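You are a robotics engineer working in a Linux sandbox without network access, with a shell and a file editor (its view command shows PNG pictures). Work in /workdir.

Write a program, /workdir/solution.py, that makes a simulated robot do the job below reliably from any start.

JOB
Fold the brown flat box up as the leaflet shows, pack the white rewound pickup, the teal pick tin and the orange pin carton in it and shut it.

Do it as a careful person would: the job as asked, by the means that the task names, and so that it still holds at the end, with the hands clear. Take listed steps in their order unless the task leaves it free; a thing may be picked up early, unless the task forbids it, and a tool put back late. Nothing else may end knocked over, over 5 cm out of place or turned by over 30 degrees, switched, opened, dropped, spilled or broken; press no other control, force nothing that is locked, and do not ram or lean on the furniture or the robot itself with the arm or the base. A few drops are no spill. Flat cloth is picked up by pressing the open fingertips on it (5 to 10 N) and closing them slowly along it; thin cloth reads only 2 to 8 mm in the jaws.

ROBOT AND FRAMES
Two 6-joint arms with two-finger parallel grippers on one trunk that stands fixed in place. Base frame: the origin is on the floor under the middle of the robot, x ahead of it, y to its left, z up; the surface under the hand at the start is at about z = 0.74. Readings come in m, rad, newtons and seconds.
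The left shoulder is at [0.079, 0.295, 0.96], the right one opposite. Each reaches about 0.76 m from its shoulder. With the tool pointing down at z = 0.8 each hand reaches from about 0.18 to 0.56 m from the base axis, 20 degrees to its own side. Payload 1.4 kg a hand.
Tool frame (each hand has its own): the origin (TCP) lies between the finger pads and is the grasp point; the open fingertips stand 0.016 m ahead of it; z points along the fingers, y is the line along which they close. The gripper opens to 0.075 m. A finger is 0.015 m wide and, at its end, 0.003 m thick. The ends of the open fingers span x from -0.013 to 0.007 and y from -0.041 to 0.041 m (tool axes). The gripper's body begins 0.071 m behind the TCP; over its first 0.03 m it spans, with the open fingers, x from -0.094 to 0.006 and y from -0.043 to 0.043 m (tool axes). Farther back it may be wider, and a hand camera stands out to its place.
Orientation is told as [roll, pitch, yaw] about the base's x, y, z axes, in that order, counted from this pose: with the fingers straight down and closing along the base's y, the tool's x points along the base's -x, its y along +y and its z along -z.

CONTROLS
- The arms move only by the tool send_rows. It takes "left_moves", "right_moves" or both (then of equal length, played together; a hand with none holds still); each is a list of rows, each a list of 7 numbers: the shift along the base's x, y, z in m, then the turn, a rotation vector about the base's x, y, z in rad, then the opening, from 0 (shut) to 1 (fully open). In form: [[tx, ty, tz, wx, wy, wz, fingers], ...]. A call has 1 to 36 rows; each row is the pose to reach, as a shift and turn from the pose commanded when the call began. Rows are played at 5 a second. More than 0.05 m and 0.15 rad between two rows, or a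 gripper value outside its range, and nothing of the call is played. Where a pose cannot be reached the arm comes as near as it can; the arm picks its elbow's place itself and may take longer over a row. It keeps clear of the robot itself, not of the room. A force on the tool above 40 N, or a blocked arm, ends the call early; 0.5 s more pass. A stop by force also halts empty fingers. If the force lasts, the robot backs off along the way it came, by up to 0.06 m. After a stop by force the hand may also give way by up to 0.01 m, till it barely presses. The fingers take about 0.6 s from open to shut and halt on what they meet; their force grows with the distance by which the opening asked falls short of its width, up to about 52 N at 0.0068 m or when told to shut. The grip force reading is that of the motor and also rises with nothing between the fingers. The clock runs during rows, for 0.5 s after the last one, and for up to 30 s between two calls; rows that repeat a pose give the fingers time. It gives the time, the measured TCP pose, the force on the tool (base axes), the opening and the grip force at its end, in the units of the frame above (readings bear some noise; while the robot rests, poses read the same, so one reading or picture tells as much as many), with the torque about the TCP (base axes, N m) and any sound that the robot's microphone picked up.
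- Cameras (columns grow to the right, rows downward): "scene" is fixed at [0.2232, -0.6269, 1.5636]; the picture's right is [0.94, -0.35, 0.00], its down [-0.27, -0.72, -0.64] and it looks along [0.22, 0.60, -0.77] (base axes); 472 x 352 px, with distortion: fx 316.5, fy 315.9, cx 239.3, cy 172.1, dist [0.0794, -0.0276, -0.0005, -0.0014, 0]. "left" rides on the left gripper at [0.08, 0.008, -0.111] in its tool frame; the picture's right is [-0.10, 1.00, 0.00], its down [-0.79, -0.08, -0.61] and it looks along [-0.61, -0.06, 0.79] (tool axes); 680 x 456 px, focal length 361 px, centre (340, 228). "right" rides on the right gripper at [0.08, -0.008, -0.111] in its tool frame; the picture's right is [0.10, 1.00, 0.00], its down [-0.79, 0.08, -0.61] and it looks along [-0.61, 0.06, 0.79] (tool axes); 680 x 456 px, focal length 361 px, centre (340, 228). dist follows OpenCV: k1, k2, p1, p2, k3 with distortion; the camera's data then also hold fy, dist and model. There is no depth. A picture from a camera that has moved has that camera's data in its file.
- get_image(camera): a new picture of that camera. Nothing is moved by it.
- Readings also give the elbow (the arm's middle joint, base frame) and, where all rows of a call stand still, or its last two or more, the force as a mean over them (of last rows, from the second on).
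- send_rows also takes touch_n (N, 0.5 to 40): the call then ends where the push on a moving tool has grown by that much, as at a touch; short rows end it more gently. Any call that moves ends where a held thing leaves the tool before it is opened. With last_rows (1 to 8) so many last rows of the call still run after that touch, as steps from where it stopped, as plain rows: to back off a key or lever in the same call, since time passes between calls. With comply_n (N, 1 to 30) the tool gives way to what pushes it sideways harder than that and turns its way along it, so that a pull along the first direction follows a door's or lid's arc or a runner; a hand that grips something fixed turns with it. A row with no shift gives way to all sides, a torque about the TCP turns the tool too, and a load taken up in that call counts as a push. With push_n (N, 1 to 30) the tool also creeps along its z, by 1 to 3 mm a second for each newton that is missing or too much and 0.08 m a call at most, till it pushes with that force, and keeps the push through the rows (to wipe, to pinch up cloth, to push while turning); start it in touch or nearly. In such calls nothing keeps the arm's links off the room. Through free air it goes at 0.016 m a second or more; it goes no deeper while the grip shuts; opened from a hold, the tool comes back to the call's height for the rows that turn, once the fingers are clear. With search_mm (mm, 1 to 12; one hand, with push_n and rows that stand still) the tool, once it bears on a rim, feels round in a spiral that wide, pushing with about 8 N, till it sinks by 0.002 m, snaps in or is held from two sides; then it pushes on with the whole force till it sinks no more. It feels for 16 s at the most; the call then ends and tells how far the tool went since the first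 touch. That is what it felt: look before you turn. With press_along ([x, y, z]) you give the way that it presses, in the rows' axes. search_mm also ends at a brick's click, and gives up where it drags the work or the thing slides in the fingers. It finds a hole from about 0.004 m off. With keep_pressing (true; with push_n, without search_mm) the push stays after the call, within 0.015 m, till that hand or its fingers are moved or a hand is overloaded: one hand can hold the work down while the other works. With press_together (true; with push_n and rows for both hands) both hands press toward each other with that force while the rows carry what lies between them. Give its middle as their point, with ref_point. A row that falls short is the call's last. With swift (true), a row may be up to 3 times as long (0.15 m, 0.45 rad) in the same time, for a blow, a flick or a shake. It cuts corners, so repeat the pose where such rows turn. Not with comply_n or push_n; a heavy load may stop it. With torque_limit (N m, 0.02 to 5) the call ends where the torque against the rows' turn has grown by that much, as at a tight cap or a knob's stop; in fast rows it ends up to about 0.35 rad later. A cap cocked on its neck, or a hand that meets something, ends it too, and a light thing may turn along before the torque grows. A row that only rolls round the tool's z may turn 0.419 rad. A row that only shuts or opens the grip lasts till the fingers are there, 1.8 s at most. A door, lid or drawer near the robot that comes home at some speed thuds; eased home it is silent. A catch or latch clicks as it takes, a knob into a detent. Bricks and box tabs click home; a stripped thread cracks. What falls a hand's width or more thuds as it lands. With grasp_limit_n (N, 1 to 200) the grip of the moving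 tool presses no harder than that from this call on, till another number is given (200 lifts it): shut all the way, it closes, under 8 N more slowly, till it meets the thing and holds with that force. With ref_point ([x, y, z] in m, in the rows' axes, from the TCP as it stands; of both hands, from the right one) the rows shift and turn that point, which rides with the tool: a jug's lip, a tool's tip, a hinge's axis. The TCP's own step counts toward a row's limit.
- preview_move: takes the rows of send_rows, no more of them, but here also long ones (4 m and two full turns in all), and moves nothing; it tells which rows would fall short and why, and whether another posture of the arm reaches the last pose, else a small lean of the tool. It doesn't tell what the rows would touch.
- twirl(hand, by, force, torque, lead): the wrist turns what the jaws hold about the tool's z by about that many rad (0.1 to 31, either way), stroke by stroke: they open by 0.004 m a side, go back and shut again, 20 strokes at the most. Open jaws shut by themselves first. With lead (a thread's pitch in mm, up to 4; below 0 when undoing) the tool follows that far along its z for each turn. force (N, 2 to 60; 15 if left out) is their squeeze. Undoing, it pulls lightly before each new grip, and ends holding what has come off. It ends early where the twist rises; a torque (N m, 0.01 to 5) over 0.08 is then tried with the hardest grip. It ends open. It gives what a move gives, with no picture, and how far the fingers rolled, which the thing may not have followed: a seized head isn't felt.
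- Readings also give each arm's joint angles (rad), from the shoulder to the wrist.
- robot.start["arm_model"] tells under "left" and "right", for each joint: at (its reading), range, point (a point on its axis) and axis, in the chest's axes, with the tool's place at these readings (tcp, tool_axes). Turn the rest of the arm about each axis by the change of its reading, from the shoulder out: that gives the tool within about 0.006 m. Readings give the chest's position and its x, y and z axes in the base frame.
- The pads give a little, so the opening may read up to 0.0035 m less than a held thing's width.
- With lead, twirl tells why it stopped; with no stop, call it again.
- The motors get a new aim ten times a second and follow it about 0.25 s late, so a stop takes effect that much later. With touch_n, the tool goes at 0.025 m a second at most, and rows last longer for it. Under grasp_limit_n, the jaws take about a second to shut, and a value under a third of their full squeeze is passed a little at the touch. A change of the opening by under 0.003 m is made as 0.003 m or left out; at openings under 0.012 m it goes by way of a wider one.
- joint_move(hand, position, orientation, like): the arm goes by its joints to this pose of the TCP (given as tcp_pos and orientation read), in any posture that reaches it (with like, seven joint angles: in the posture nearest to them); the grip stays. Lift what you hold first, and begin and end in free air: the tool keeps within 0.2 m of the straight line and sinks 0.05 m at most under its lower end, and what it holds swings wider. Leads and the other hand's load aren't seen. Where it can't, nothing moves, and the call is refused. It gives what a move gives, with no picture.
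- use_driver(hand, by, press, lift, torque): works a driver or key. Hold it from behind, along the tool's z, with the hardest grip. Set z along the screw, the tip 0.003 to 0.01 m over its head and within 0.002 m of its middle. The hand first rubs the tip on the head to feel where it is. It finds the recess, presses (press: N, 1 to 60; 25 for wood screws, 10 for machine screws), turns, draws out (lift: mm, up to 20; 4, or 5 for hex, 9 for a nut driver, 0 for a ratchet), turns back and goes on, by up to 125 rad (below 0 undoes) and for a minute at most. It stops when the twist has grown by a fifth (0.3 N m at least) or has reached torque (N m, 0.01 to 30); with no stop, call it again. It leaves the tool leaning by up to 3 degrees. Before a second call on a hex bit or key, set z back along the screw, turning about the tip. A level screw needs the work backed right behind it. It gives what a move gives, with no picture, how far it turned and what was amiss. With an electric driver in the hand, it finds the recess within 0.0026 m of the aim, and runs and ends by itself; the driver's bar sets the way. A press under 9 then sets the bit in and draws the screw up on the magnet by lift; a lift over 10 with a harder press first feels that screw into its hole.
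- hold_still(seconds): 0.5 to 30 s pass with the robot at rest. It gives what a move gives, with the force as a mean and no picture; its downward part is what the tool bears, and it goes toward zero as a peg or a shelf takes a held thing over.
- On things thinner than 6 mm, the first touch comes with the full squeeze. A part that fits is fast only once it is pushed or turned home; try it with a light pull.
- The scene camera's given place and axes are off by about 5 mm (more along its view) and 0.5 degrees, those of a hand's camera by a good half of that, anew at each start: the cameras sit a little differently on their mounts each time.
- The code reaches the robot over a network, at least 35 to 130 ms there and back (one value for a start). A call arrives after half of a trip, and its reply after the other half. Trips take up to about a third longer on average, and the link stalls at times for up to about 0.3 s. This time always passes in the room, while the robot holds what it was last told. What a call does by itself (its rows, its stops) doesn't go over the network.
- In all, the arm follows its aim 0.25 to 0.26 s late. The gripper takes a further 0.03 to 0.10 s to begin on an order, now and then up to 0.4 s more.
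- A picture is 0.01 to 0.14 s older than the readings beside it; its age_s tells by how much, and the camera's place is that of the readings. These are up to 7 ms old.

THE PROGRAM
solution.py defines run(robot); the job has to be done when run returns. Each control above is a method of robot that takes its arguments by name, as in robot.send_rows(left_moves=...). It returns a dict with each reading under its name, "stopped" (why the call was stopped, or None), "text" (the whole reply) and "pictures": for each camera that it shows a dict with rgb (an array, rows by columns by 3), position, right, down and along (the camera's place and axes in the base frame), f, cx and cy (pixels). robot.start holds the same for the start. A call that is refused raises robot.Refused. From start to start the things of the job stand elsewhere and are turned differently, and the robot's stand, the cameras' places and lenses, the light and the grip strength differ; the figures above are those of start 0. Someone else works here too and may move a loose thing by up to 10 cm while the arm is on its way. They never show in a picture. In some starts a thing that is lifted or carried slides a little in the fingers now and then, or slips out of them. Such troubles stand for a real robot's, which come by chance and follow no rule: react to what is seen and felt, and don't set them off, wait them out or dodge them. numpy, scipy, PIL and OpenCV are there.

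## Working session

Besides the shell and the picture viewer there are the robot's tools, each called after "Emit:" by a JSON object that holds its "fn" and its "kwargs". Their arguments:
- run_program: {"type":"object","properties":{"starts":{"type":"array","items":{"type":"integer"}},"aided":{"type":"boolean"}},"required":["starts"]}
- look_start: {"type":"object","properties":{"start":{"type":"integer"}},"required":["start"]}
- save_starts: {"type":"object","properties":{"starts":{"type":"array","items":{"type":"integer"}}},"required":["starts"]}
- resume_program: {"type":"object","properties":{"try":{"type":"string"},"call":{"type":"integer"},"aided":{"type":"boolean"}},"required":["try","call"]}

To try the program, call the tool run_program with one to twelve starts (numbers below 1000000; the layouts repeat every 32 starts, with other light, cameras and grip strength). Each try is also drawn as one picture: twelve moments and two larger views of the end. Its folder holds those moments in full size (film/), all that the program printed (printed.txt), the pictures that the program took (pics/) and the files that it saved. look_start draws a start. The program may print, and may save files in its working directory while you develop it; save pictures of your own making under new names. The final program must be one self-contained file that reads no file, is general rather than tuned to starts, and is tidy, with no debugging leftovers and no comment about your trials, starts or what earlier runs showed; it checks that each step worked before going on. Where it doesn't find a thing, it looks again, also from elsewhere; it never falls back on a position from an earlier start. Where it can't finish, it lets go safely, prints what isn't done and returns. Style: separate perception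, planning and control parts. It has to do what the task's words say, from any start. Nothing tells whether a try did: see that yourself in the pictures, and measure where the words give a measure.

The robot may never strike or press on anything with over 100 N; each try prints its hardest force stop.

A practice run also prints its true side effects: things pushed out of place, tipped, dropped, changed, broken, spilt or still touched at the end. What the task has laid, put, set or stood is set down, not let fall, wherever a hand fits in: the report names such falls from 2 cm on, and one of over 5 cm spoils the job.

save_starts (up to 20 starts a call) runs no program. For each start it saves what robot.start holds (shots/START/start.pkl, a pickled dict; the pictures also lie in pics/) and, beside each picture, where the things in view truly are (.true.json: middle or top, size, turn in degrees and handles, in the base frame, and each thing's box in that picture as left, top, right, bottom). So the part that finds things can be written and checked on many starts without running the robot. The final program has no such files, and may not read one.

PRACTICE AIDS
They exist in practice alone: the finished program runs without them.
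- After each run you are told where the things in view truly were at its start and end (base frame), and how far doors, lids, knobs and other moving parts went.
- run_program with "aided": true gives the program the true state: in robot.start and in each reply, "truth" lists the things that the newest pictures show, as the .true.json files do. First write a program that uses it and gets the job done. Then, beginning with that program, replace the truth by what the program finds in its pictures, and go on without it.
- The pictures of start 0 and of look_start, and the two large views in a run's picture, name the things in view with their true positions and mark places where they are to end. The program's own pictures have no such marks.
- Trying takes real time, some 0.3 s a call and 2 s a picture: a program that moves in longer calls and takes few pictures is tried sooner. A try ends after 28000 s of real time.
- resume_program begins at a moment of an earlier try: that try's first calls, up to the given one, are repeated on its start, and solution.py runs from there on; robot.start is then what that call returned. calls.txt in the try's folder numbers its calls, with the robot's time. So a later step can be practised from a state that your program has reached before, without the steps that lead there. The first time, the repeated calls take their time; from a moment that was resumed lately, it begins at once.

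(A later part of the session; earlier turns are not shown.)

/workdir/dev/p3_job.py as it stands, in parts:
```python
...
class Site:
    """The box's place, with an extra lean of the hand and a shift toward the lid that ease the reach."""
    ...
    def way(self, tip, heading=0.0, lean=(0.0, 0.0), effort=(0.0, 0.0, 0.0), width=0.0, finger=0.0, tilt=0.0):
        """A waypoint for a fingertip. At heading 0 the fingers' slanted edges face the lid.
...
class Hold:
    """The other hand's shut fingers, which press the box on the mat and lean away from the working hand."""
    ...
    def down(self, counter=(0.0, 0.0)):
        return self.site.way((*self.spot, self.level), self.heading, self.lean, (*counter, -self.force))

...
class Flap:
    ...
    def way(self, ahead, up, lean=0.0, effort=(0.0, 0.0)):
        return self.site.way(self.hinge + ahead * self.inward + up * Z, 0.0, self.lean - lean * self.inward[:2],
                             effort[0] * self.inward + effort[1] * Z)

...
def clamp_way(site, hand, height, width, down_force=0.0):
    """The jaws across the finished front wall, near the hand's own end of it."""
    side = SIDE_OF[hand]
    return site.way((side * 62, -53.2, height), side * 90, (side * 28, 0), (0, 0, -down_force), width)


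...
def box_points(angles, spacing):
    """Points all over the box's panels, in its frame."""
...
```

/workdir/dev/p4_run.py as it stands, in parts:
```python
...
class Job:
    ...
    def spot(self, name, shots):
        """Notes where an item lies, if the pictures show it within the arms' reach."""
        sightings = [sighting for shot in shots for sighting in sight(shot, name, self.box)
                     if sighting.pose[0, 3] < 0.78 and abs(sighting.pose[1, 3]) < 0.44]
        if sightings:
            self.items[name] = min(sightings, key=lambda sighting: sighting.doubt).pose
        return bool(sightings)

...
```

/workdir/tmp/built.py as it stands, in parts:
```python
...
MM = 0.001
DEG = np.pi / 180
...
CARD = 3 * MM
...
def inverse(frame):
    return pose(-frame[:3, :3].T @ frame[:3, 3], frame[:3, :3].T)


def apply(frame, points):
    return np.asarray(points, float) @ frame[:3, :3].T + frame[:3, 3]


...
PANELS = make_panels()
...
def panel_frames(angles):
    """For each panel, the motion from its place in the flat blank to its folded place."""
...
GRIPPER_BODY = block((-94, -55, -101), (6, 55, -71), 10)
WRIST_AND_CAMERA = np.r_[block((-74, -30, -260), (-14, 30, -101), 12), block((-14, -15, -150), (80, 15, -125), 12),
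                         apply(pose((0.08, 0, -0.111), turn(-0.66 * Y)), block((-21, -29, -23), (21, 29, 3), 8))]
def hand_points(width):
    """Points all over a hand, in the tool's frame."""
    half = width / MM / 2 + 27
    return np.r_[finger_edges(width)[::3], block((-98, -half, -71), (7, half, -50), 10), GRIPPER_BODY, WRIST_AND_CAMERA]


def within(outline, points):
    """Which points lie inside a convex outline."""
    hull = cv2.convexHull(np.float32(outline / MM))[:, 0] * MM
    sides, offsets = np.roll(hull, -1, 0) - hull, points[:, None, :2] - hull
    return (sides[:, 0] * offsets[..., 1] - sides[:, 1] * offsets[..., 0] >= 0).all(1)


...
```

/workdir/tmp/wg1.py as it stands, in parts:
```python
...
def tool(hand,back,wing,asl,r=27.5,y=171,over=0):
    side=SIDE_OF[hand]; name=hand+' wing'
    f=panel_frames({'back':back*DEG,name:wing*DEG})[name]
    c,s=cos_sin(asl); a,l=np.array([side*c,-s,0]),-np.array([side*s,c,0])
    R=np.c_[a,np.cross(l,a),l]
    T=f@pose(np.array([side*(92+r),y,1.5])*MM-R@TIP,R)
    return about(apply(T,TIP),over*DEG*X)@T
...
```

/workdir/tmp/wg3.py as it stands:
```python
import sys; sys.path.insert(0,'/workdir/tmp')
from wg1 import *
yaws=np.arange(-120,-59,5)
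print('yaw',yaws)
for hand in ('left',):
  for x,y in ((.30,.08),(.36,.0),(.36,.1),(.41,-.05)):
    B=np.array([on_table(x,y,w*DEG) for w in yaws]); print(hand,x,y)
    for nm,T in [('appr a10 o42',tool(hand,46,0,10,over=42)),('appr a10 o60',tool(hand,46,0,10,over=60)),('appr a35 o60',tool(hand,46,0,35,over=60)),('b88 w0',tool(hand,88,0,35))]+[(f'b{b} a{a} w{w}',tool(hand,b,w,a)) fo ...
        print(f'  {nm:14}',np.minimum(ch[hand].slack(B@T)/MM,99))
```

View /workdir/start0/pics/000_scene.png

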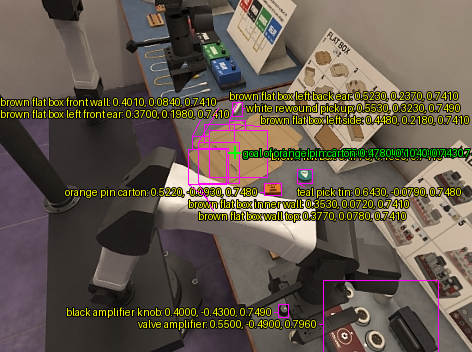

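```bash
cd /workdir; ls -t tmp/*.png | head -30; ls tmp | grep -i leaf; cat dev/p1_vis.py | sed -n 1,260p
```

```text
tmp/l1.png
tmp/m.png
tmp/w1.png
tmp/m2.png
tmp/a.png
tmp/f.png
tmp/body.png
tmp/top1.png
tmp/top0.png
tmp/sc4.png
tmp/sc30.png
tmp/sc12.png
tmp/sc5.png
tmp/sc20.png
tmp/sc8.png
tmp/a3.png
tmp/a2.png
tmp/a1.png
tmp/a0.png
tmp/l0.png
tmp/s0.png
tmp/m_scene1.png
tmp/m_scene0.png
leaf.py
from p0_geo import *  # DEV
# ============================================================================
# Perception
# ============================================================================

UNSEEN_EDGE = 0.15
CARD_WARMTH = 0.48


class Shot:
    """A picture with its camera's pose in the base frame."""

    def __init__(self, picture, hand=None, joints=None):
        self.hand, self.joints = hand, joints
        axes = np.array([picture["right"], picture["down"], picture["along"]], float).T
        self.told = pose(picture["position"], Rotation.from_matrix(axes).as_matrix())
        self.camera = self.told
        self.focal = np.array([picture["f"], picture.get("fy", picture["f"])])
        self.centre = np.array([picture["cx"], picture["cy"]]) - 0.5
        self.distortion = picture.get("dist")
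        self.rgb = cv2.GaussianBlur(np.asarray(picture["rgb"], np.float32), (0, 0), 0.7)
        self.light = self.rgb.mean(-1)
        logs = np.log(self.rgb + 4)
        self.warmth = logs[..., 0] - logs[..., 2]
        self.green = logs[..., 1] - (logs[..., 0] + logs[..., 2]) / 2
        self.hidden = np.zeros(self.light.shape, np.uint8)
        self.balance()

    def balance(self):
        """Takes the camera's colour cast out. The mat is grey, and card is warmer than it by a fixed amount."""
        plain = (self.light > 70) & (self.green > -0.1) & (self.green < 0.18)
        counts, bins = np.histogram(self.warmth[plain], 130, (-0.405, 0.895))
        counts, casts = np.sqrt(gaussian_filter1d(counts.astype(float), 3)), np.arange(-0.3, 0.301, 0.01)
        mat, card = (np.interp(casts + warmer, bins[:-1] + 0.005, counts) for warmer in (0, CARD_WARMTH))
        self.warmth -= float(casts[np.argmax((mat + 0.7 * card) * (1 - 3 * casts ** 2))])
        grey = plain & (np.abs(self.warmth) < 0.1) & (self.light < 185)
        self.green -= np.median(self.green[grey]) if grey.any() else 0.0
        self.mat_light = np.median(self.light[grey]) if grey.any() else 120.0

    def hide_gripper(self, tool, width):
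        """Marks the part of the picture that the camera's own gripper covers."""
        fingers = finger_edges(width)
        finger = np.r_[fingers[len(fingers) // 2:], np.array([(7, 27, -45), (7, 27, -71), (7, 0, -71)]) * MM + width / 2 * Y]
        for part in (finger, finger * [1, -1, 1], GRIPPER_BODY):
            pixels = self.pixels(apply(inverse(self.told) @ tool, part))
            cv2.fillConvexPoly(self.hidden, cv2.convexHull(np.int32(np.clip(pixels, -2000, 2000))), 1)
        self.hidden = cv2.dilate(self.hidden, np.ones((11, 11), np.uint8))

    def tints(self):
        """Warmth, green and lightness, each against that of the grey mat."""
        return self.warmth, self.green, self.light / self.mat_light

    def on_level(self, pixel, height):
        """The point at a height that a pixel of an undistorted picture shows."""
        ray = self.camera[:3, :3] @ [*((pixel - self.centre) / self.focal), 1.0]
        return self.camera[:3, 3] + ray * (height - self.camera[2, 3]) / min(ray[2], -1e-3)

    def pixels(self, points):
        """Pixels of points given in the camera's frame."""
        flat = points[..., :2] / np.maximum(points[..., 2:], 0.01)
        if self.distortion is not None:
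            k1, k2, p1, p2, k3 = self.distortion
            a, b = np.clip(flat[..., 0], -1.1, 1.1), np.clip(flat[..., 1], -1.1, 1.1)
            r2 = a * a + b * b
            gain = 1 + k1 * r2 + k2 * r2 ** 2 + k3 * r2 ** 3
            flat = np.stack([a * gain + 2 * p1 * a * b + p2 * (r2 + 2 * a * a),
                             b * gain + p1 * (r2 + 2 * b * b) + 2 * p2 * a * b], -1)
        return flat * self.focal + self.centre

    def project(self, points):
        return self.pixels(apply(inverse(self.camera), points))

    def inside(self, pixels, border=1):
        height, width = self.light.shape
        return ((pixels[..., 0] >= border) & (pixels[..., 0] <= width - 1 - border)
                & (pixels[..., 1] >= border) & (pixels[..., 1] <= height - 1 - border))

    def cut_edges(self):
        """From 0 where the picture is smooth, over a little on a plain line, to 1 on the dark flutes of cut card."""
        light = np.log(self.light + 10)
        slope = np.linalg.norm([cv2.Sobel(image, cv2.CV_32F, *order) / 8 for image in (light, self.warmth)
                                for order in ((1, 0), (0, 1))], axis=0)
        flutes = cv2.morphologyEx(light, cv2.MORPH_BLACKHAT, np.ones((7, 7), np.uint8)) * (self.warmth > 0.25)
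        strength = 0.3 * np.minimum(slope / 0.08, 1) + 0.7 * np.minimum(flutes / 0.3, 1)
        return np.where(self.hidden > 0, UNSEEN_EDGE, cv2.GaussianBlur(strength, (0, 0), 1.2))

    def card_evidence(self):
        """+1 where the picture shows card, -1 where it shows something else, 0 where the robot may hide it."""
        card = (self.warmth > 0.28) & (self.warmth < 0.95) & (self.green > 0.0) & (self.green < 0.25)
        return np.where((self.light < 55) | (self.hidden > 0), 0.0, np.where(card, 1.0, -1.0)).astype(np.float32)


def sample(image, pixels):
    return map_coordinates(image, [pixels[..., 1], pixels[..., 0]], order=1, cval=0.0)


def box_template(angles, eye, cell, size):
    """What the box covers of the table as +1 with a rim of -1, for an eye given in the box's frame."""
    mask, frames = np.zeros((size, size), np.uint8), panel_frames(angles)
    for name, panel in PANELS.items():
        corners = apply(frames[name], np.c_[panel.outline, np.full(len(panel.outline), CARD)])
        shadow = eye + (corners - eye) * (eye[2] - CARD) / np.maximum(eye[2] - corners[:, 2:], 0.05)
        cv2.fillPoly(mask, [np.round((shadow[:, :2] / cell + size // 2) * 16).astype(np.int32)], 1, shift=4)
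    width = 2 * int(round(0.016 / cell)) + 1
    kernel = cv2.getStructuringElement(cv2.MORPH_ELLIPSE, (width, width))
    rim = cv2.dilate(mask, kernel) - mask
    core = cv2.erode(mask, kernel)
    return mask - 0.6 * core.astype(np.float32) - rim


def search_box(shots, guess, angles, reach, turns, cell=0.004):
    """The box's pose by a template search on the table's plane, within a reach and some turns of a guess."""
    size, centre, yaws = 2 * int(0.28 / cell) + 1, guess[:2, 3], yaw_of(guess) + turns * DEG
    steps = np.arange(-int(reach / cell) - size // 2, int(reach / cell) + size // 2 + 1) * cell
    xs, ys = np.meshgrid(centre[0] + steps, centre[1] + steps)
    ground = np.stack([xs, ys, np.full_like(xs, TABLE_Z + CARD)], -1)
    evidence = sum(sample(shot.card_evidence(), shot.project(ground)) for shot in shots)
    evidence = np.clip(evidence, -1, 1).astype(np.float32)
    template = box_template(angles, apply(inverse(guess), shots[0].camera[:3, 3]), cell, size).astype(np.float32)
    best = (-np.inf, None)
    for yaw in yaws:
        warp = cv2.getRotationMatrix2D((size // 2, size // 2), -yaw / DEG, 1.0)
        scores = cv2.matchTemplate(evidence, cv2.warpAffine(template, warp, (size, size)), cv2.TM_CCORR)
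        row, column = np.unravel_index(scores.argmax(), scores.shape)
        if scores[row, column] > best[0]:
            place = row + size // 2, column + size // 2
            best = (scores[row, column], on_table(xs[place], ys[place], yaw))
    return best[1]


def rim_points(step=4 * MM):
    """Points along every panel's rim: the panel, the point, the outward direction and whether the rim is cut there."""
    names, points, normals, cut = [], [], [], []
    loops = [(name, panel.outline, panel.creases, 1) for name, panel in PANELS.items()]
    for name, loop, creases, way in loops + [("floor", slot, (), -1) for slot in SLOTS]:
        ends = np.roll(loop, -1, 0)
        way *= np.sign(np.sum(loop[:, 0] * ends[:, 1] - loop[:, 1] * ends[:, 0]))
        for index, (a, b) in enumerate(zip(loop, ends)):
            length = np.linalg.norm(b - a)
            count = int((length - 4 * MM) / step)
            along = (b - a) / length
            for distance in 2 * MM + (np.arange(count) + 0.5) / max(count, 1) * (length - 4 * MM):
                names.append(name)
                points.append([*(a + distance * along), CARD / 2])
                normals.append([way * along[1], -way * along[0], 0])
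                cut.append(index not in creases)
    return np.array(names), np.array(points), np.array(normals), np.array(cut)


RIM_NAMES, RIM_POINTS, RIM_NORMALS, RIM_CUT = rim_points()


def fold_points(frames, names, points):
    result = np.empty_like(points)
    for name in set(names):
        chosen = names == name
        result[chosen] = apply(frames[name], points[chosen])
    return result


def draw_box(shot, view, frames):
    """The box's silhouette, where view is the box's pose in the camera's frame."""
    mask = np.zeros(shot.light.shape, np.uint8)

    def corners(name, loop, height):
        points = apply(view @ frames[name], np.c_[loop, np.full(len(loop), height)])
        return np.round(np.clip(shot.pixels(points), -4000, 4000) * 16).astype(np.int32)

    for name in frames:
        low, high = corners(name, PANELS[name].outline, 0.0), corners(name, PANELS[name].outline, CARD)
        for face in (low, high):
            cv2.fillPoly(mask, [face], 1, shift=4)
        for i in range(len(low)):
            cv2.fillConvexPoly(mask, np.array([low[i - 1], low[i], high[i], high[i - 1]]), 1, shift=4)
        if name == "floor":
            for slot in SLOTS:
                cv2.fillPoly(mask, [corners(name, slot, CARD)], 0, shift=4)
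    return mask


def steepest(lines, steps, index):
    """Where each line, sampled at half-pixel steps, falls most steeply in the three pixels after an index."""
    window = np.clip(index[:, None] + np.arange(-1, 8), 0, len(steps) - 1)
    fall = np.maximum(-np.diff(np.take_along_axis(lines, window, 1), axis=1), 0) ** 2 + 1e-9
    return steps[index + 3] + (fall @ (np.arange(-3.5, 4) * 0.5)) / fall.sum(1)


def softened(errors, span):
    """Residuals in which matches that are off by much of the searched span count little."""
    return 0.7 * np.sign(errors) * np.sqrt(np.log1p((6 * errors / span) ** 2))


class Matches:
    """Where a picture shows the card's border near the silhouette of the box as believed."""

    def __init__(self, shot, view, angles, span):
        frames = panel_frames(angles)

        def pixels(points):
            return shot.pixels(apply(view, fold_points(frames, RIM_NAMES, points)))

        middle = pixels(RIM_POINTS)
        along = unit(pixels(RIM_POINTS + 1e-4 * np.cross(Z, RIM_NORMALS)) - middle + 1e-9)
        normal = np.c_[along[:, 1], -along[:, 0]]
        normal *= np.sign(np.sum(normal * (pixels(RIM_POINTS + 1e-4 * RIM_NORMALS) - middle), 1))[:, None]
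        face = np.sign(np.sum(normal * (pixels(RIM_POINTS + 1e-4 * Z) - middle), 1))
        points = RIM_POINTS + face[:, None] * Z * CARD / 2
        here = pixels(points)
        steps = np.arange(-span - 3, span + 3.01, 0.5)
        lines = here[:, None] + normal[:, None] * steps[:, None]
        depth = apply(view, fold_points(frames, RIM_NAMES, points))[:, 2]
        free = sample(draw_box(shot, view, frames).astype(np.float32), here + 2.5 * normal) < 0.1
        usable = free & shot.inside(lines).all(1) & (depth > 0.04) & (sample(shot.hidden, here) == 0)

        warmth, green, light = (sample(image, lines) for image in (shot.warmth, shot.green, shot.light))
        brown = np.maximum(warmth - 6 * np.maximum(0.02 - green, 0), 0)  # Wood is as warm as card, but less green.
        drop = brown[:, :-6] - brown[:, 6:]
        lit = np.minimum(light[:, :-6], light[:, 6:]) > 42
        weight = np.exp(-0.5 * (steps[3:-3] / (1.2 * span)) ** 2)
        index = np.clip((drop * lit * weight).argmax(1), 1, drop.shape[1] - 2)
        rows = np.arange(len(index))
        found = usable & lit[rows, index] & (drop[rows, index] > 0.15) & (warmth[rows, index] < 1.1)
        offset = steepest(sample(shot.rgb[..., 0] - shot.rgb[..., 2], lines), steps, index)

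        self.shot = shot
        self.expected = RIM_NAMES[usable & (light[:, len(steps) // 2] > 42)]
        self.names, self.points, self.normal = RIM_NAMES[found], points[found], normal[found]
        self.target = (here + normal * offset[:, None])[found]

    def errors(self, view, angles):
        points = fold_points(panel_frames(angles), self.names, self.points)
        return np.sum((self.shot.pixels(apply(view, points)) - self.target) * self.normal, 1)


def nudged(frame, change):
    """A frame turned and shifted in its own axes."""
    return frame @ pose(change[3:6], turn(change[:3]))


class BoxFit:
    """The box's pose and fold angles, fitted to its silhouette in one picture.

    spread holds the uncertainty of the turn and the shift in the box's axes; loose maps the folds that
    may have moved to their uncertainty.
    """

    def __init__(self, shot, box, angles, spread, loose=None, spans=(20, 14, 9, 6, 4, 3)):
        loose = loose or {}
        scale = np.r_[spread, list(loose.values())]
        view = inverse(shot.camera) @ box

        def state(x):
            change = x * scale
            bent = {name: angles.get(name, 0.0) + step for name, step in zip(loose, change[6:])}
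            return nudged(view, change), {**angles, **bent}

        x = np.zeros(len(scale))
        for span in spans:
            matches = Matches(shot, *state(x), span)
            solution = least_squares(lambda x: np.r_[softened(matches.errors(*state(x)), span), x], x, max_nfev=15)
```

View /workdir/tmp/l1.png

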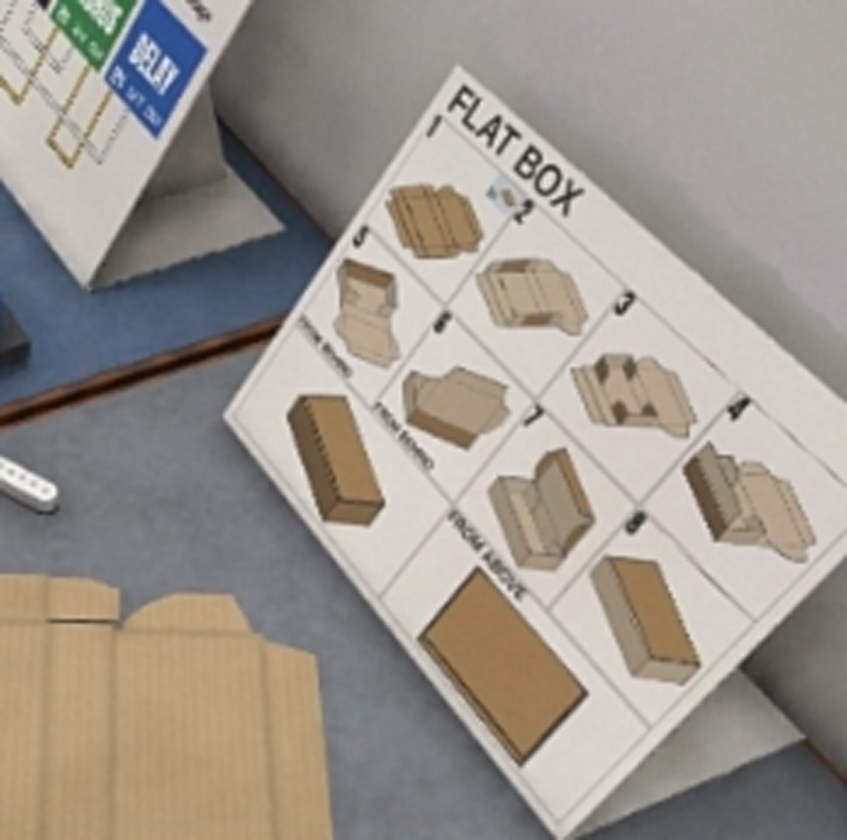

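```bash
cd /workdir; cat dev/p1_vis.py | sed -n 260,360p
```

```text
            solution = least_squares(lambda x: np.r_[softened(matches.errors(*state(x)), span), x], x, max_nfev=15)
            x = solution.x
        self.shot = shot
        self.view, self.angles = state(x)
        self.box = shot.camera @ self.view
        self.information = (solution.jac.T @ solution.jac / np.outer(scale, scale))[:6, :6]
        self.agreeing = matches.names[np.abs(matches.errors(self.view, self.angles)) < 1.2]
        self.expected = matches.expected
        self.count = len(self.agreeing)
        self.share = self.count / max(len(self.expected), 1)

    def merit(self):
        """Of two fits to one picture, the better one agrees along its border and covers more of the card."""
        return self.share * self.shot.card_evidence()[draw_box(self.shot, self.view, panel_frames(self.angles)) > 0].sum()


def fit_blank(shot, guess):
    """The flat blank as seen by a camera whose pose is known only roughly."""
    return BoxFit(shot, guess, {}, np.r_[[0.06] * 3, [0.02] * 3])


def branch(name):
    """A panel and all that hang on it."""
    return [name] + [far for near, panel in PANELS.items() if panel.parent == name for far in branch(near)]


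def scan_fold(shot, view, angles, name, choices):
    """The angle of a fold at which the box best covers the card in a picture, with its cut edges on sharp lines."""
    rest = draw_box(shot, view, {key: frame for key, frame in panel_frames(angles).items() if key not in branch(name)})
    border = cv2.morphologyEx(rest, cv2.MORPH_GRADIENT, np.ones((7, 7), np.uint8))
    evidence, edges = shot.card_evidence(), shot.cut_edges()
    edges = np.where(border > 0, np.minimum(edges, UNSEEN_EDGE), edges)
    chosen = np.isin(RIM_NAMES, branch(name)) & RIM_CUT
    area = cv2.contourArea(np.float32(PANELS[name].outline * shot.focal[0] / np.linalg.norm(view[:3, 3])))
    scores = []
    for angle in choices:
        frames = panel_frames({**angles, name: angle})
        pixels = shot.pixels(apply(view, fold_points(frames, RIM_NAMES[chosen], RIM_POINTS[chosen])))
        sharp = np.where(shot.inside(pixels), sample(edges, pixels), UNSEEN_EDGE)
        scores.append(sharp.mean() + 0.5 * evidence[draw_box(shot, view, frames) > 0].sum() / area)
    shot.scores = scores  # DEV
    return choices[np.argmax(scores)]


def read_box(shot, box, angles, loose, doubts):
    """The best fit of the box near where it was, or failing that within a hand's breadth.

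    Loose folds may have moved a little; doubts maps those that may be anywhere to their ranges. All in degrees.
    """
    angles = {name: angle * DEG for name, angle in angles.items()}
    loose = {name: 6 * DEG for name in (*loose, *doubts)}
    spread = np.array([0.015, 0.015, 0.04, 0.006, 0.006, 0.002])
    fit = BoxFit(shot, box, angles, spread, loose)
    if fit.share < 0.8:
        found = search_box([shot], box, angles, 0.13, np.arange(-45, 46, 3))
        fit = max(fit, BoxFit(shot, found, angles, spread, loose), key=BoxFit.merit)
    if not doubts:
        return fit
    angles = dict(fit.angles)
    for name, (low, high) in doubts.items():
        angles[name] = scan_fold(shot, fit.view, angles, name, np.arange(low, high + 1, 2) * DEG)
    return BoxFit(shot, on_table(*fit.box[:2, 3], yaw_of(fit.box)), angles, spread, loose, spans=(9, 6, 4, 3))


class MountFit:
    """How a hand's camera truly sits on its mount, fitted to the outline of the hand's own fingertips."""

    SPREAD = np.array([0.005, 0.005, 0.005, 0.002, 0.002, 0.004])
    OUTLINE = np.array([(7, 10.7, -24), (7, 6.86, -15), (7, 5.41, -8), (7, 4.03, 0), (7, 2.08, 11), (7, 1.6, 12.15),
                        (7, 0.6, 12.15), (-8.65, 0, 11), (-18.3, 0, 0), (-27.2, 0, -14)]) * MM
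    SAMPLES = (9, 7, 8, 11, 0, 4, 0, 11, 14)

    def __init__(self, shots, on_tool, width):
        light = np.mean([shot.light for shot in shots], 0)
        ends = np.array([(a + (b - a) * (k + 0.45) / count, a + (b - a) * (k + 0.55) / count) + width / 2 * Y
                         for a, b, count in zip(self.OUTLINE, self.OUTLINE[1:], self.SAMPLES) for k in range(count)])
        ends = np.r_[ends, ends[:, ::-1] * [1, -1, 1]]

        def pixels(x):
            return shots[0].pixels(apply(inverse(nudged(on_tool, x * self.SPREAD)), ends))

        x = np.zeros(6)
        for span in (14, 10, 6, 3, 2):
            here, along = pixels(x).mean(1), unit(np.diff(pixels(x), axis=1)[:, 0])
            normal = np.c_[-along[:, 1], along[:, 0]]
            steps = np.arange(-span - 3, span + 3.01, 0.5)
            lines = sample(light, here[:, None] + normal[:, None] * steps[:, None])
            rise = (lines[:, 6:] - lines[:, :-6]) * (lines[:, :-6] < 85)
            found = rise.max(1) > 22
            target = here + normal * steepest(-lines, steps, rise.argmax(1))[:, None]
            solution = least_squares(lambda x: np.r_[softened(dot(pixels(x).mean(1) - target, normal)[found], span), x], x)
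            x = solution.x
        self.change, self.weight = x * self.SPREAD, np.linalg.qr(solution.jac)[1] / self.SPREAD
        self.share = np.mean(found & (np.abs(dot(pixels(x).mean(1) - target, normal)) < 0.7))


class Sighting:
    """An item's pose on the table or on the box's floor, fitted to the outline of a patch of its colour."""

    DIRECTIONS = np.array([(np.cos(angle), np.sin(angle)) for angle in np.arange(24) * np.pi / 12])
```

```bash
cd /workdir
cat > tmp/wg4.py <<'E'
import sys; sys.path.insert(0,'/workdir/tmp')
from wg1 import *
def fingers(width):
    z=np.arange(16.,-71,-2); sl=np.interp(z,[-50,-45,-35,-20,0,16],[-98,-75,-52,-36,-17,-4]); th=np.interp(z,[-60,-30,-10,0,16],[27,14,7,5,2.5])
    return np.concatenate([np.c_[sl+(7-sl)*u,s*(th+width/2),z] for u in np.linspace(0,1,12) for s in(-1,1)])*MM
P=np.r_[fingers(2),GRIPPER_BODY,WRIST_AND_CAMERA]
def gap(T,name):
    f=panel_frames({'back':90*DEG})[name]; L=apply(inverse(f)@T,P); o=within(PANELS[name].outline,L)
    return (L[o,2].min()-CARD)/MM if o.any() else 99
for a in (25,35,45,55,65):
  for r,y in ((22,165),(27.5,171),(30,178)):
    out=[]
    for name in ('lid','flap'):
        out.append(next((w for w in range(100,181) if gap(tool('right',90,w,a,r,y),name)<0),181))
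    print(a,r,y,out)
E
python3 tmp/wg4.py; grep -n "twisted\|let go\|fit ears" runs/096_start46/log.txt | cut -c1-200 | head; grep -n "pinched\|peak\|flap:" runs/096_start46/log.txt | tail -4 | cut -c1-250
```

```text
25 22 165 [126, 100]
25 27.5 171 [149, 100]
25 30 178 [160, 111]
35 22 165 [145, 111]
35 27.5 171 [158, 130]
35 30 178 [163, 140]
45 22 165 [156, 138]
45 27.5 171 [163, 147]
45 30 178 [166, 150]
55 22 165 [162, 145]
55 27.5 171 [164, 148]
55 30 178 [167, 150]
65 22 165 [152, 147]
65 27.5 171 [164, 150]
65 30 178 [165, 150]
33:  [80] fit ears l n228 s0.92 d[4.1, -0.9, 0.7] -0.2 
39:[87] 273s twisted: LS=90 RS=91 lfe=151 lbe=-40 rbe=-39 BW=-1 lid=1 box[362, -58, 743] -104 t1 |l tip[-82.7, -26.4, 23.1] P[-0.0, 0.3, -1.0] w2
41:[90] 282s let go: LS=90 RS=91 lfe=87 lbe=-40 rbe=-39 box[362, -58, 742] -104 t0 |l tip[-68.7, -55.8, 78.6] P[0.1, -0.3, 2.7] w24
44:  [100] fit ears l n200 s0.90 d[0.2, -0.5, 1.0] -0.1 LS?=93/92 lfe?=88/87 lbe?=84/85
45:  [103] fit ears r n206 s0.85 d[-4.9, 0.9, 1.2] 0.3 
52:[112] 364s twisted: LS=92 RS=91 rfe=152 lbe=85 rbe=-39 BW=1 box[362, -57, 742] -104 t1 |r tip[83.2, -29.9, 24.4] P[0.0, 0.7, -1.0] w2
54:[115] 373s let go: LS=92 RS=91 rfe=87 lbe=85 rbe=-39 box[362, -58, 742] -104 t0 |r tip[68.9, -54.5, 79.3] P[-0.3, 0.0, 0.7] w24
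57:  [125] fit ears r n195 s0.88 d[0.1, -0.4, 1.4] -0.4 RS?=93/92 rfe?=90/87 rbe?=84/85
119:[223] 677s let go: LS=90 RS=90 lfe=90 rfe=90 lbe=86 rbe=86 FW=90 top=89 IW=92 BW=45 rw=98 box[365, -55, 742] -102 t0 |r tip[78.7, 52.2, 143.4] P[0.0, -2.7, 3.8] w30
112:[205] 627s peak: LS=90 RS=90 lfe=90 lbe=84 rbe=84 top=88 IW=91 lw=102 rw=172 box[363, -56, 742] -103 t0 |r tip[71.6, 161.3, 3.0] P[-2.5, -1.4, -7.4] w0
121:[227] 696s pinched: LS=90 lfe=90 rfe=90 lbe=86 rbe=86 FW=90 top=89 IW=92 BW=40 lid=4 flap=46 rw=98 box[364, -55, 741] -102 t0 |r tip[41.3, 161.7, 115.2] P[-1.1, 0.3, -2.4] w2
122:[228] 700s peak: LS=90 lfe=90 rfe=90 lbe=85 rbe=85 FW=90 top=89 IW=92 BW=28 lid=2 flap=128 rw=98 box[365, -56, 741] -102 t0 |r tip[41.6, 167.1, 82.3] P[-0.5, 0.4, 1.0] w2
123:[230] 707s flap: LS=90 lfe=90 rfe=90 lbe=86 rbe=86 FW=90 top=89 IW=92 BW=38 lid=1 flap=73 rw=98 box[365, -56, 741] -102 t0 |r tip[81.1, 138.5, 150.4] P[2.3, -2.6, 3.1] w20
```

```bash
cd /workdir; python3 tmp/wg3.py; grep -h "^carry" runs/096_start*/log.txt | head -20
```

```text
yaw [-120 -115 -110 -105 -100  -95  -90  -85  -80  -75  -70  -65  -60]
left 0.3 0.08
  appr a10 o42   [47. 54. 61. 67. 74. 80. 86. 92. 98. 99. 99. 99. 99.]
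  appr a10 o60   [51. 61. 71. 82. 92. 99. 99. 99. 99. 99. 99. 99. 99.]
  appr a35 o60   [13. 24. 36. 47. 59. 70. 82. 94. 99. 99. 99. 99. 92.]
  b88 w0         [12. 23. 34. 46. 58. 71. 84. 98. 99. 99. 99. 89. 71.]
  b88 a35 w155   [ 99.  95.  81.  66.  51.  36.  22.   7.  -7. -21. -34. -47. -60.]
  b96 a35 w155   [ 77.  79.  73.  56.  39.  21.   4. -13. -29. -44. -59. -74. -88.]
  b96 a25 w155   [ 99.  99.  89.  74.  58.  43.  27.  11.  -5. -21. -37. -52. -67.]
  b96 a45 w155   [  57.   61.   54.   34.   14.   -5.  -23.  -40.  -55.  -70.  -83.  -96. -108.]
  b96 a35 w130   [ 51.  49.  48.  47.  47.  48.  49.  50.  44.  24.   4. -14. -32.]
left 0.36 0.0
  appr a10 o42   [-39. -29. -18. -10.   6.  19.  33.  47.  62.  77.  90.  98.  99.]
  appr a10 o60   [42. 52. 62. 73. 84. 95. 99. 99. 99. 99. 99. 99. 99.]
  appr a35 o60   [27. 46. 62. 74. 87. 99. 99. 99. 99. 99. 99. 99. 99.]
  b88 w0         [ 3. 25. 44. 61. 77. 93. 99. 99. 99. 99. 99. 99. 99.]
  b88 a35 w155   [ 64.  62.  53.  43.  34.  25.  12.  -3. -17. -30. -44. -57. -69.]
  b96 a35 w155   [ 98.  82.  65.  48.  30.  13.  -3. -20. -36. -51. -65. -79. -93.]
  b96 a25 w155   [ 99.  92.  77.  62.  47.  31.  16.  -0. -16. -31. -46. -61. -76.]
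  b96 a45 w155   [  89.   69.   49.   29.   10.   -9.  -27.  -43.  -59.  -73.  -87.  -99. -111.]
  b96 a35 w130   [ 99.  98.  96.  95.  95.  95.  76.  57.  38.  18.  -0. -18. -35.]
left 0.36 0.1
  appr a10 o42   [ 0.  9. 17. 27. 37. 48. 60. 70. 78. 85. 92. 98. 99.]
  appr a10 o60   [37. 47. 57. 68. 78. 88. 99. 99. 99. 99. 99. 99. 99.]
  appr a35 o60   [-0. 11. 23. 35. 47. 58. 70. 82. 94. 99. 99. 99. 99.]
  b88 w0         [-2. 10. 21. 33. 45. 58. 71. 85. 99. 99. 99. 99. 99.]
  b88 a35 w155   [ 99.  99.  98.  89.  76.  61.  46.  32.  17.   3. -11. -25. -39.]
  b96 a35 w155   [ 99.  99.  99.  86.  69.  52.  35.  17.   0. -16. -32. -48. -62.]
  b96 a25 w155   [ 99.  99.  99.  98.  84.  68.  53.  37.  22.   6. -10. -26. -41.]
  b96 a45 w155   [ 99.  99.  91.  72.  52.  32.  12.  -7. -25. -42. -57. -72. -85.]
  b96 a35 w130   [99. 98. 96. 95. 95. 96. 97. 99. 80. 60. 41. 21.  2.]
left 0.41 -0.05
  appr a10 o42   [-106.  -95.  -84.  -71.  -59.  -45.  -31.  -16.   -1.   14.   30.   46.   61.]
  appr a10 o60   [-25. -14.  -4.   8.  19.  30.  42.  53.  64.  75.  86.  97.  99.]
  appr a35 o60   [-34. -15.   5.  25.  45.  65.  86.  99.  99.  99.  99.  99.  99.]
  b88 w0         [-45. -26. -18.  13.  33.  54.  74.  95.  99.  99.  99.  99.  99.]
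  b88 a35 w155   [ -3.  -6. -19. -27. -35. -43. -51. -58. -64. -71. -76. -81. -86.]
  b96 a35 w155   [ 46.  41.  36.  31.  26.  14.  -3. -19. -35. -50. -65. -79. -92.]
  b96 a25 w155   [ 36.  36.  35.  34.  33.  30.  14.  -1. -17. -32. -47. -62. -76.]
  b96 a45 w155   [  52.   43.   33.   24.    7.  -16.  -42.  -71.  -81.  -89.  -96. -102. -109.]
  b96 a35 w130   [ 99.  99.  98.  94.  89.  83.  76.  58.  39.  20.   2. -16. -33.]
carry left [300.  137.4] -87.0
carry left [300.   84.4] -93.0
carry left [300.  108.7] -87.0
carry left [327.   74.3] -44.0
carry left [300.  102.9] -87.0
carry left [300.  101.3] -107.0
carry left [360.  -59.2] -103.0
carry right [340.  108.9] -87.0
carry left [347.  159.5] -103.0
carry left [347.  108.3] -87.0
carry left [347. 110.] -104.0
```

```bash
cd /workdir; cat > tmp/wg5.py <<'E'
import sys; sys.path.insert(0,'/workdir/tmp')
from wg1 import *
def fingers(width):
    z=np.arange(16.,-71,-2); sl=np.interp(z,[-50,-45,-35,-20,0,16],[-98,-75,-52,-36,-17,-4]); th=np.interp(z,[-60,-30,-10,0,16],[27,14,7,5,2.5])
    return np.concatenate([np.c_[sl+(7-sl)*u,s*(th+width/2),z] for u in np.linspace(0,1,12) for s in(-1,1)])*MM
P=np.r_[fingers(2),GRIPPER_BODY,WRIST_AND_CAMERA]
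def gap(T,name,flap=0):
    f=panel_frames({'back':90*DEG,'flap':flap*DEG})[name]; L=apply(inverse(f)@T,P); o=within(PANELS[name].outline,L)
    return (L[o,2].min()-CARD)/MM if o.any() else 99
for a in (30,35,40,45):
  for r,y in ((27.5,171),(29,175),(30,178)):
    print(a,r,y,[(w,round(gap(tool('right',90,w,a,r,y),'lid'),1),next((f for f in range(0,-90,-1) if gap(tool('right',90,w,a,r,y),'flap',f)>0),None)) for w in (145,150,155,160)])
site=Site(np.eye(4))
def hold(spot,heading,lean): return site.way((-spot[0],*spot[1:]),-heading,(-lean[0],lean[1]))
H={'clamp':clamp_way(site,'left',16,7),'corner':Hold(site,'left','shut').down(),'floor':hold((52,-28,2),0,(36,-15)),'floor2':hold((52,-28,2),-20,(36,-10)),'floor3':hold((52,-28,2),20,(36,-15))}
for k,w in H.items():
    Q=apply(w.pose,hand_points(w.width)); t=cKDTree(Q)
    ang={'left side':90,'right side':90,'left front ear':90,'right front ear':90,'left back ear':85,'right back ear':85,'front':90,'top':85,'inner':95,'back':90}
    Qh=Q[Q[:,2]>.012]
    print(k,'box',[round(cKDTree(box_points({**ang,'left wing':lw},3)).query(Qh)[0].min()/MM) for lw in (0,95)],[(a,min(round(t.query(apply(tool('right',90,w,a,29,175),hand_points(0)))[0].min()/MM) for w in range(90,161,10))) for a in (25,35,45)])
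E
python3 tmp/wg5.py
```

```text
30 27.5 171 [(145, np.float64(2.7), -16), (150, np.float64(1.0), -18), (155, np.float64(-0.6), -36), (160, np.float64(-2.3), None)]
30 29 175 [(145, np.float64(4.9), -12), (150, np.float64(3.1), -15), (155, np.float64(1.3), -17), (160, np.float64(-0.6), -69)]
30 30 178 [(145, np.float64(6.2), -9), (150, np.float64(4.3), -12), (155, np.float64(2.4), -14), (160, np.float64(0.4), -17)]
35 27.5 171 [(145, np.float64(4.8), -10), (150, np.float64(3.0), -13), (155, np.float64(1.1), -16), (160, np.float64(-0.8), -72)]
35 29 175 [(145, np.float64(6.2), -7), (150, np.float64(4.3), -10), (155, np.float64(2.3), -13), (160, np.float64(0.2), -15)]
35 30 178 [(145, np.float64(7.4), -4), (150, np.float64(5.3), -7), (155, np.float64(3.2), -11), (160, np.float64(1.1), -14)]
40 27.5 171 [(145, np.float64(6.3), -4), (150, np.float64(4.2), -11), (155, np.float64(2.2), -25), (160, np.float64(0.1), -36)]
40 29 175 [(145, np.float64(7.6), 0), (150, np.float64(5.4), -4), (155, np.float64(3.2), -8), (160, np.float64(1.0), -12)]
40 30 178 [(145, np.float64(8.6), 0), (150, np.float64(6.4), -2), (155, np.float64(4.1), -6), (160, np.float64(1.8), -10)]
45 27.5 171 [(145, np.float64(7.8), 0), (150, np.float64(5.5), -12), (155, np.float64(3.3), -26), (160, np.float64(1.0), -40)]
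45 29 175 [(145, np.float64(8.9), 0), (150, np.float64(6.6), -5), (155, np.float64(4.2), -22), (160, np.float64(1.8), -22)]
45 30 178 [(145, np.float64(9.8), 0), (150, np.float64(7.4), -4), (155, np.float64(5.0), -19), (160, np.float64(2.5), -19)]
clamp box [0, 0] [(25, 3), (35, 1), (45, 1)]
corner box [2, 2] [(25, 45), (35, 32), (45, 19)]
floor box [1, 1] [(25, 37), (35, 13), (45, 3)]
floor2 box [1, 1] [(25, 61), (35, 35), (45, 7)]
floor3 box [1, 1] [(25, 23), (35, 7), (45, 2)]
```

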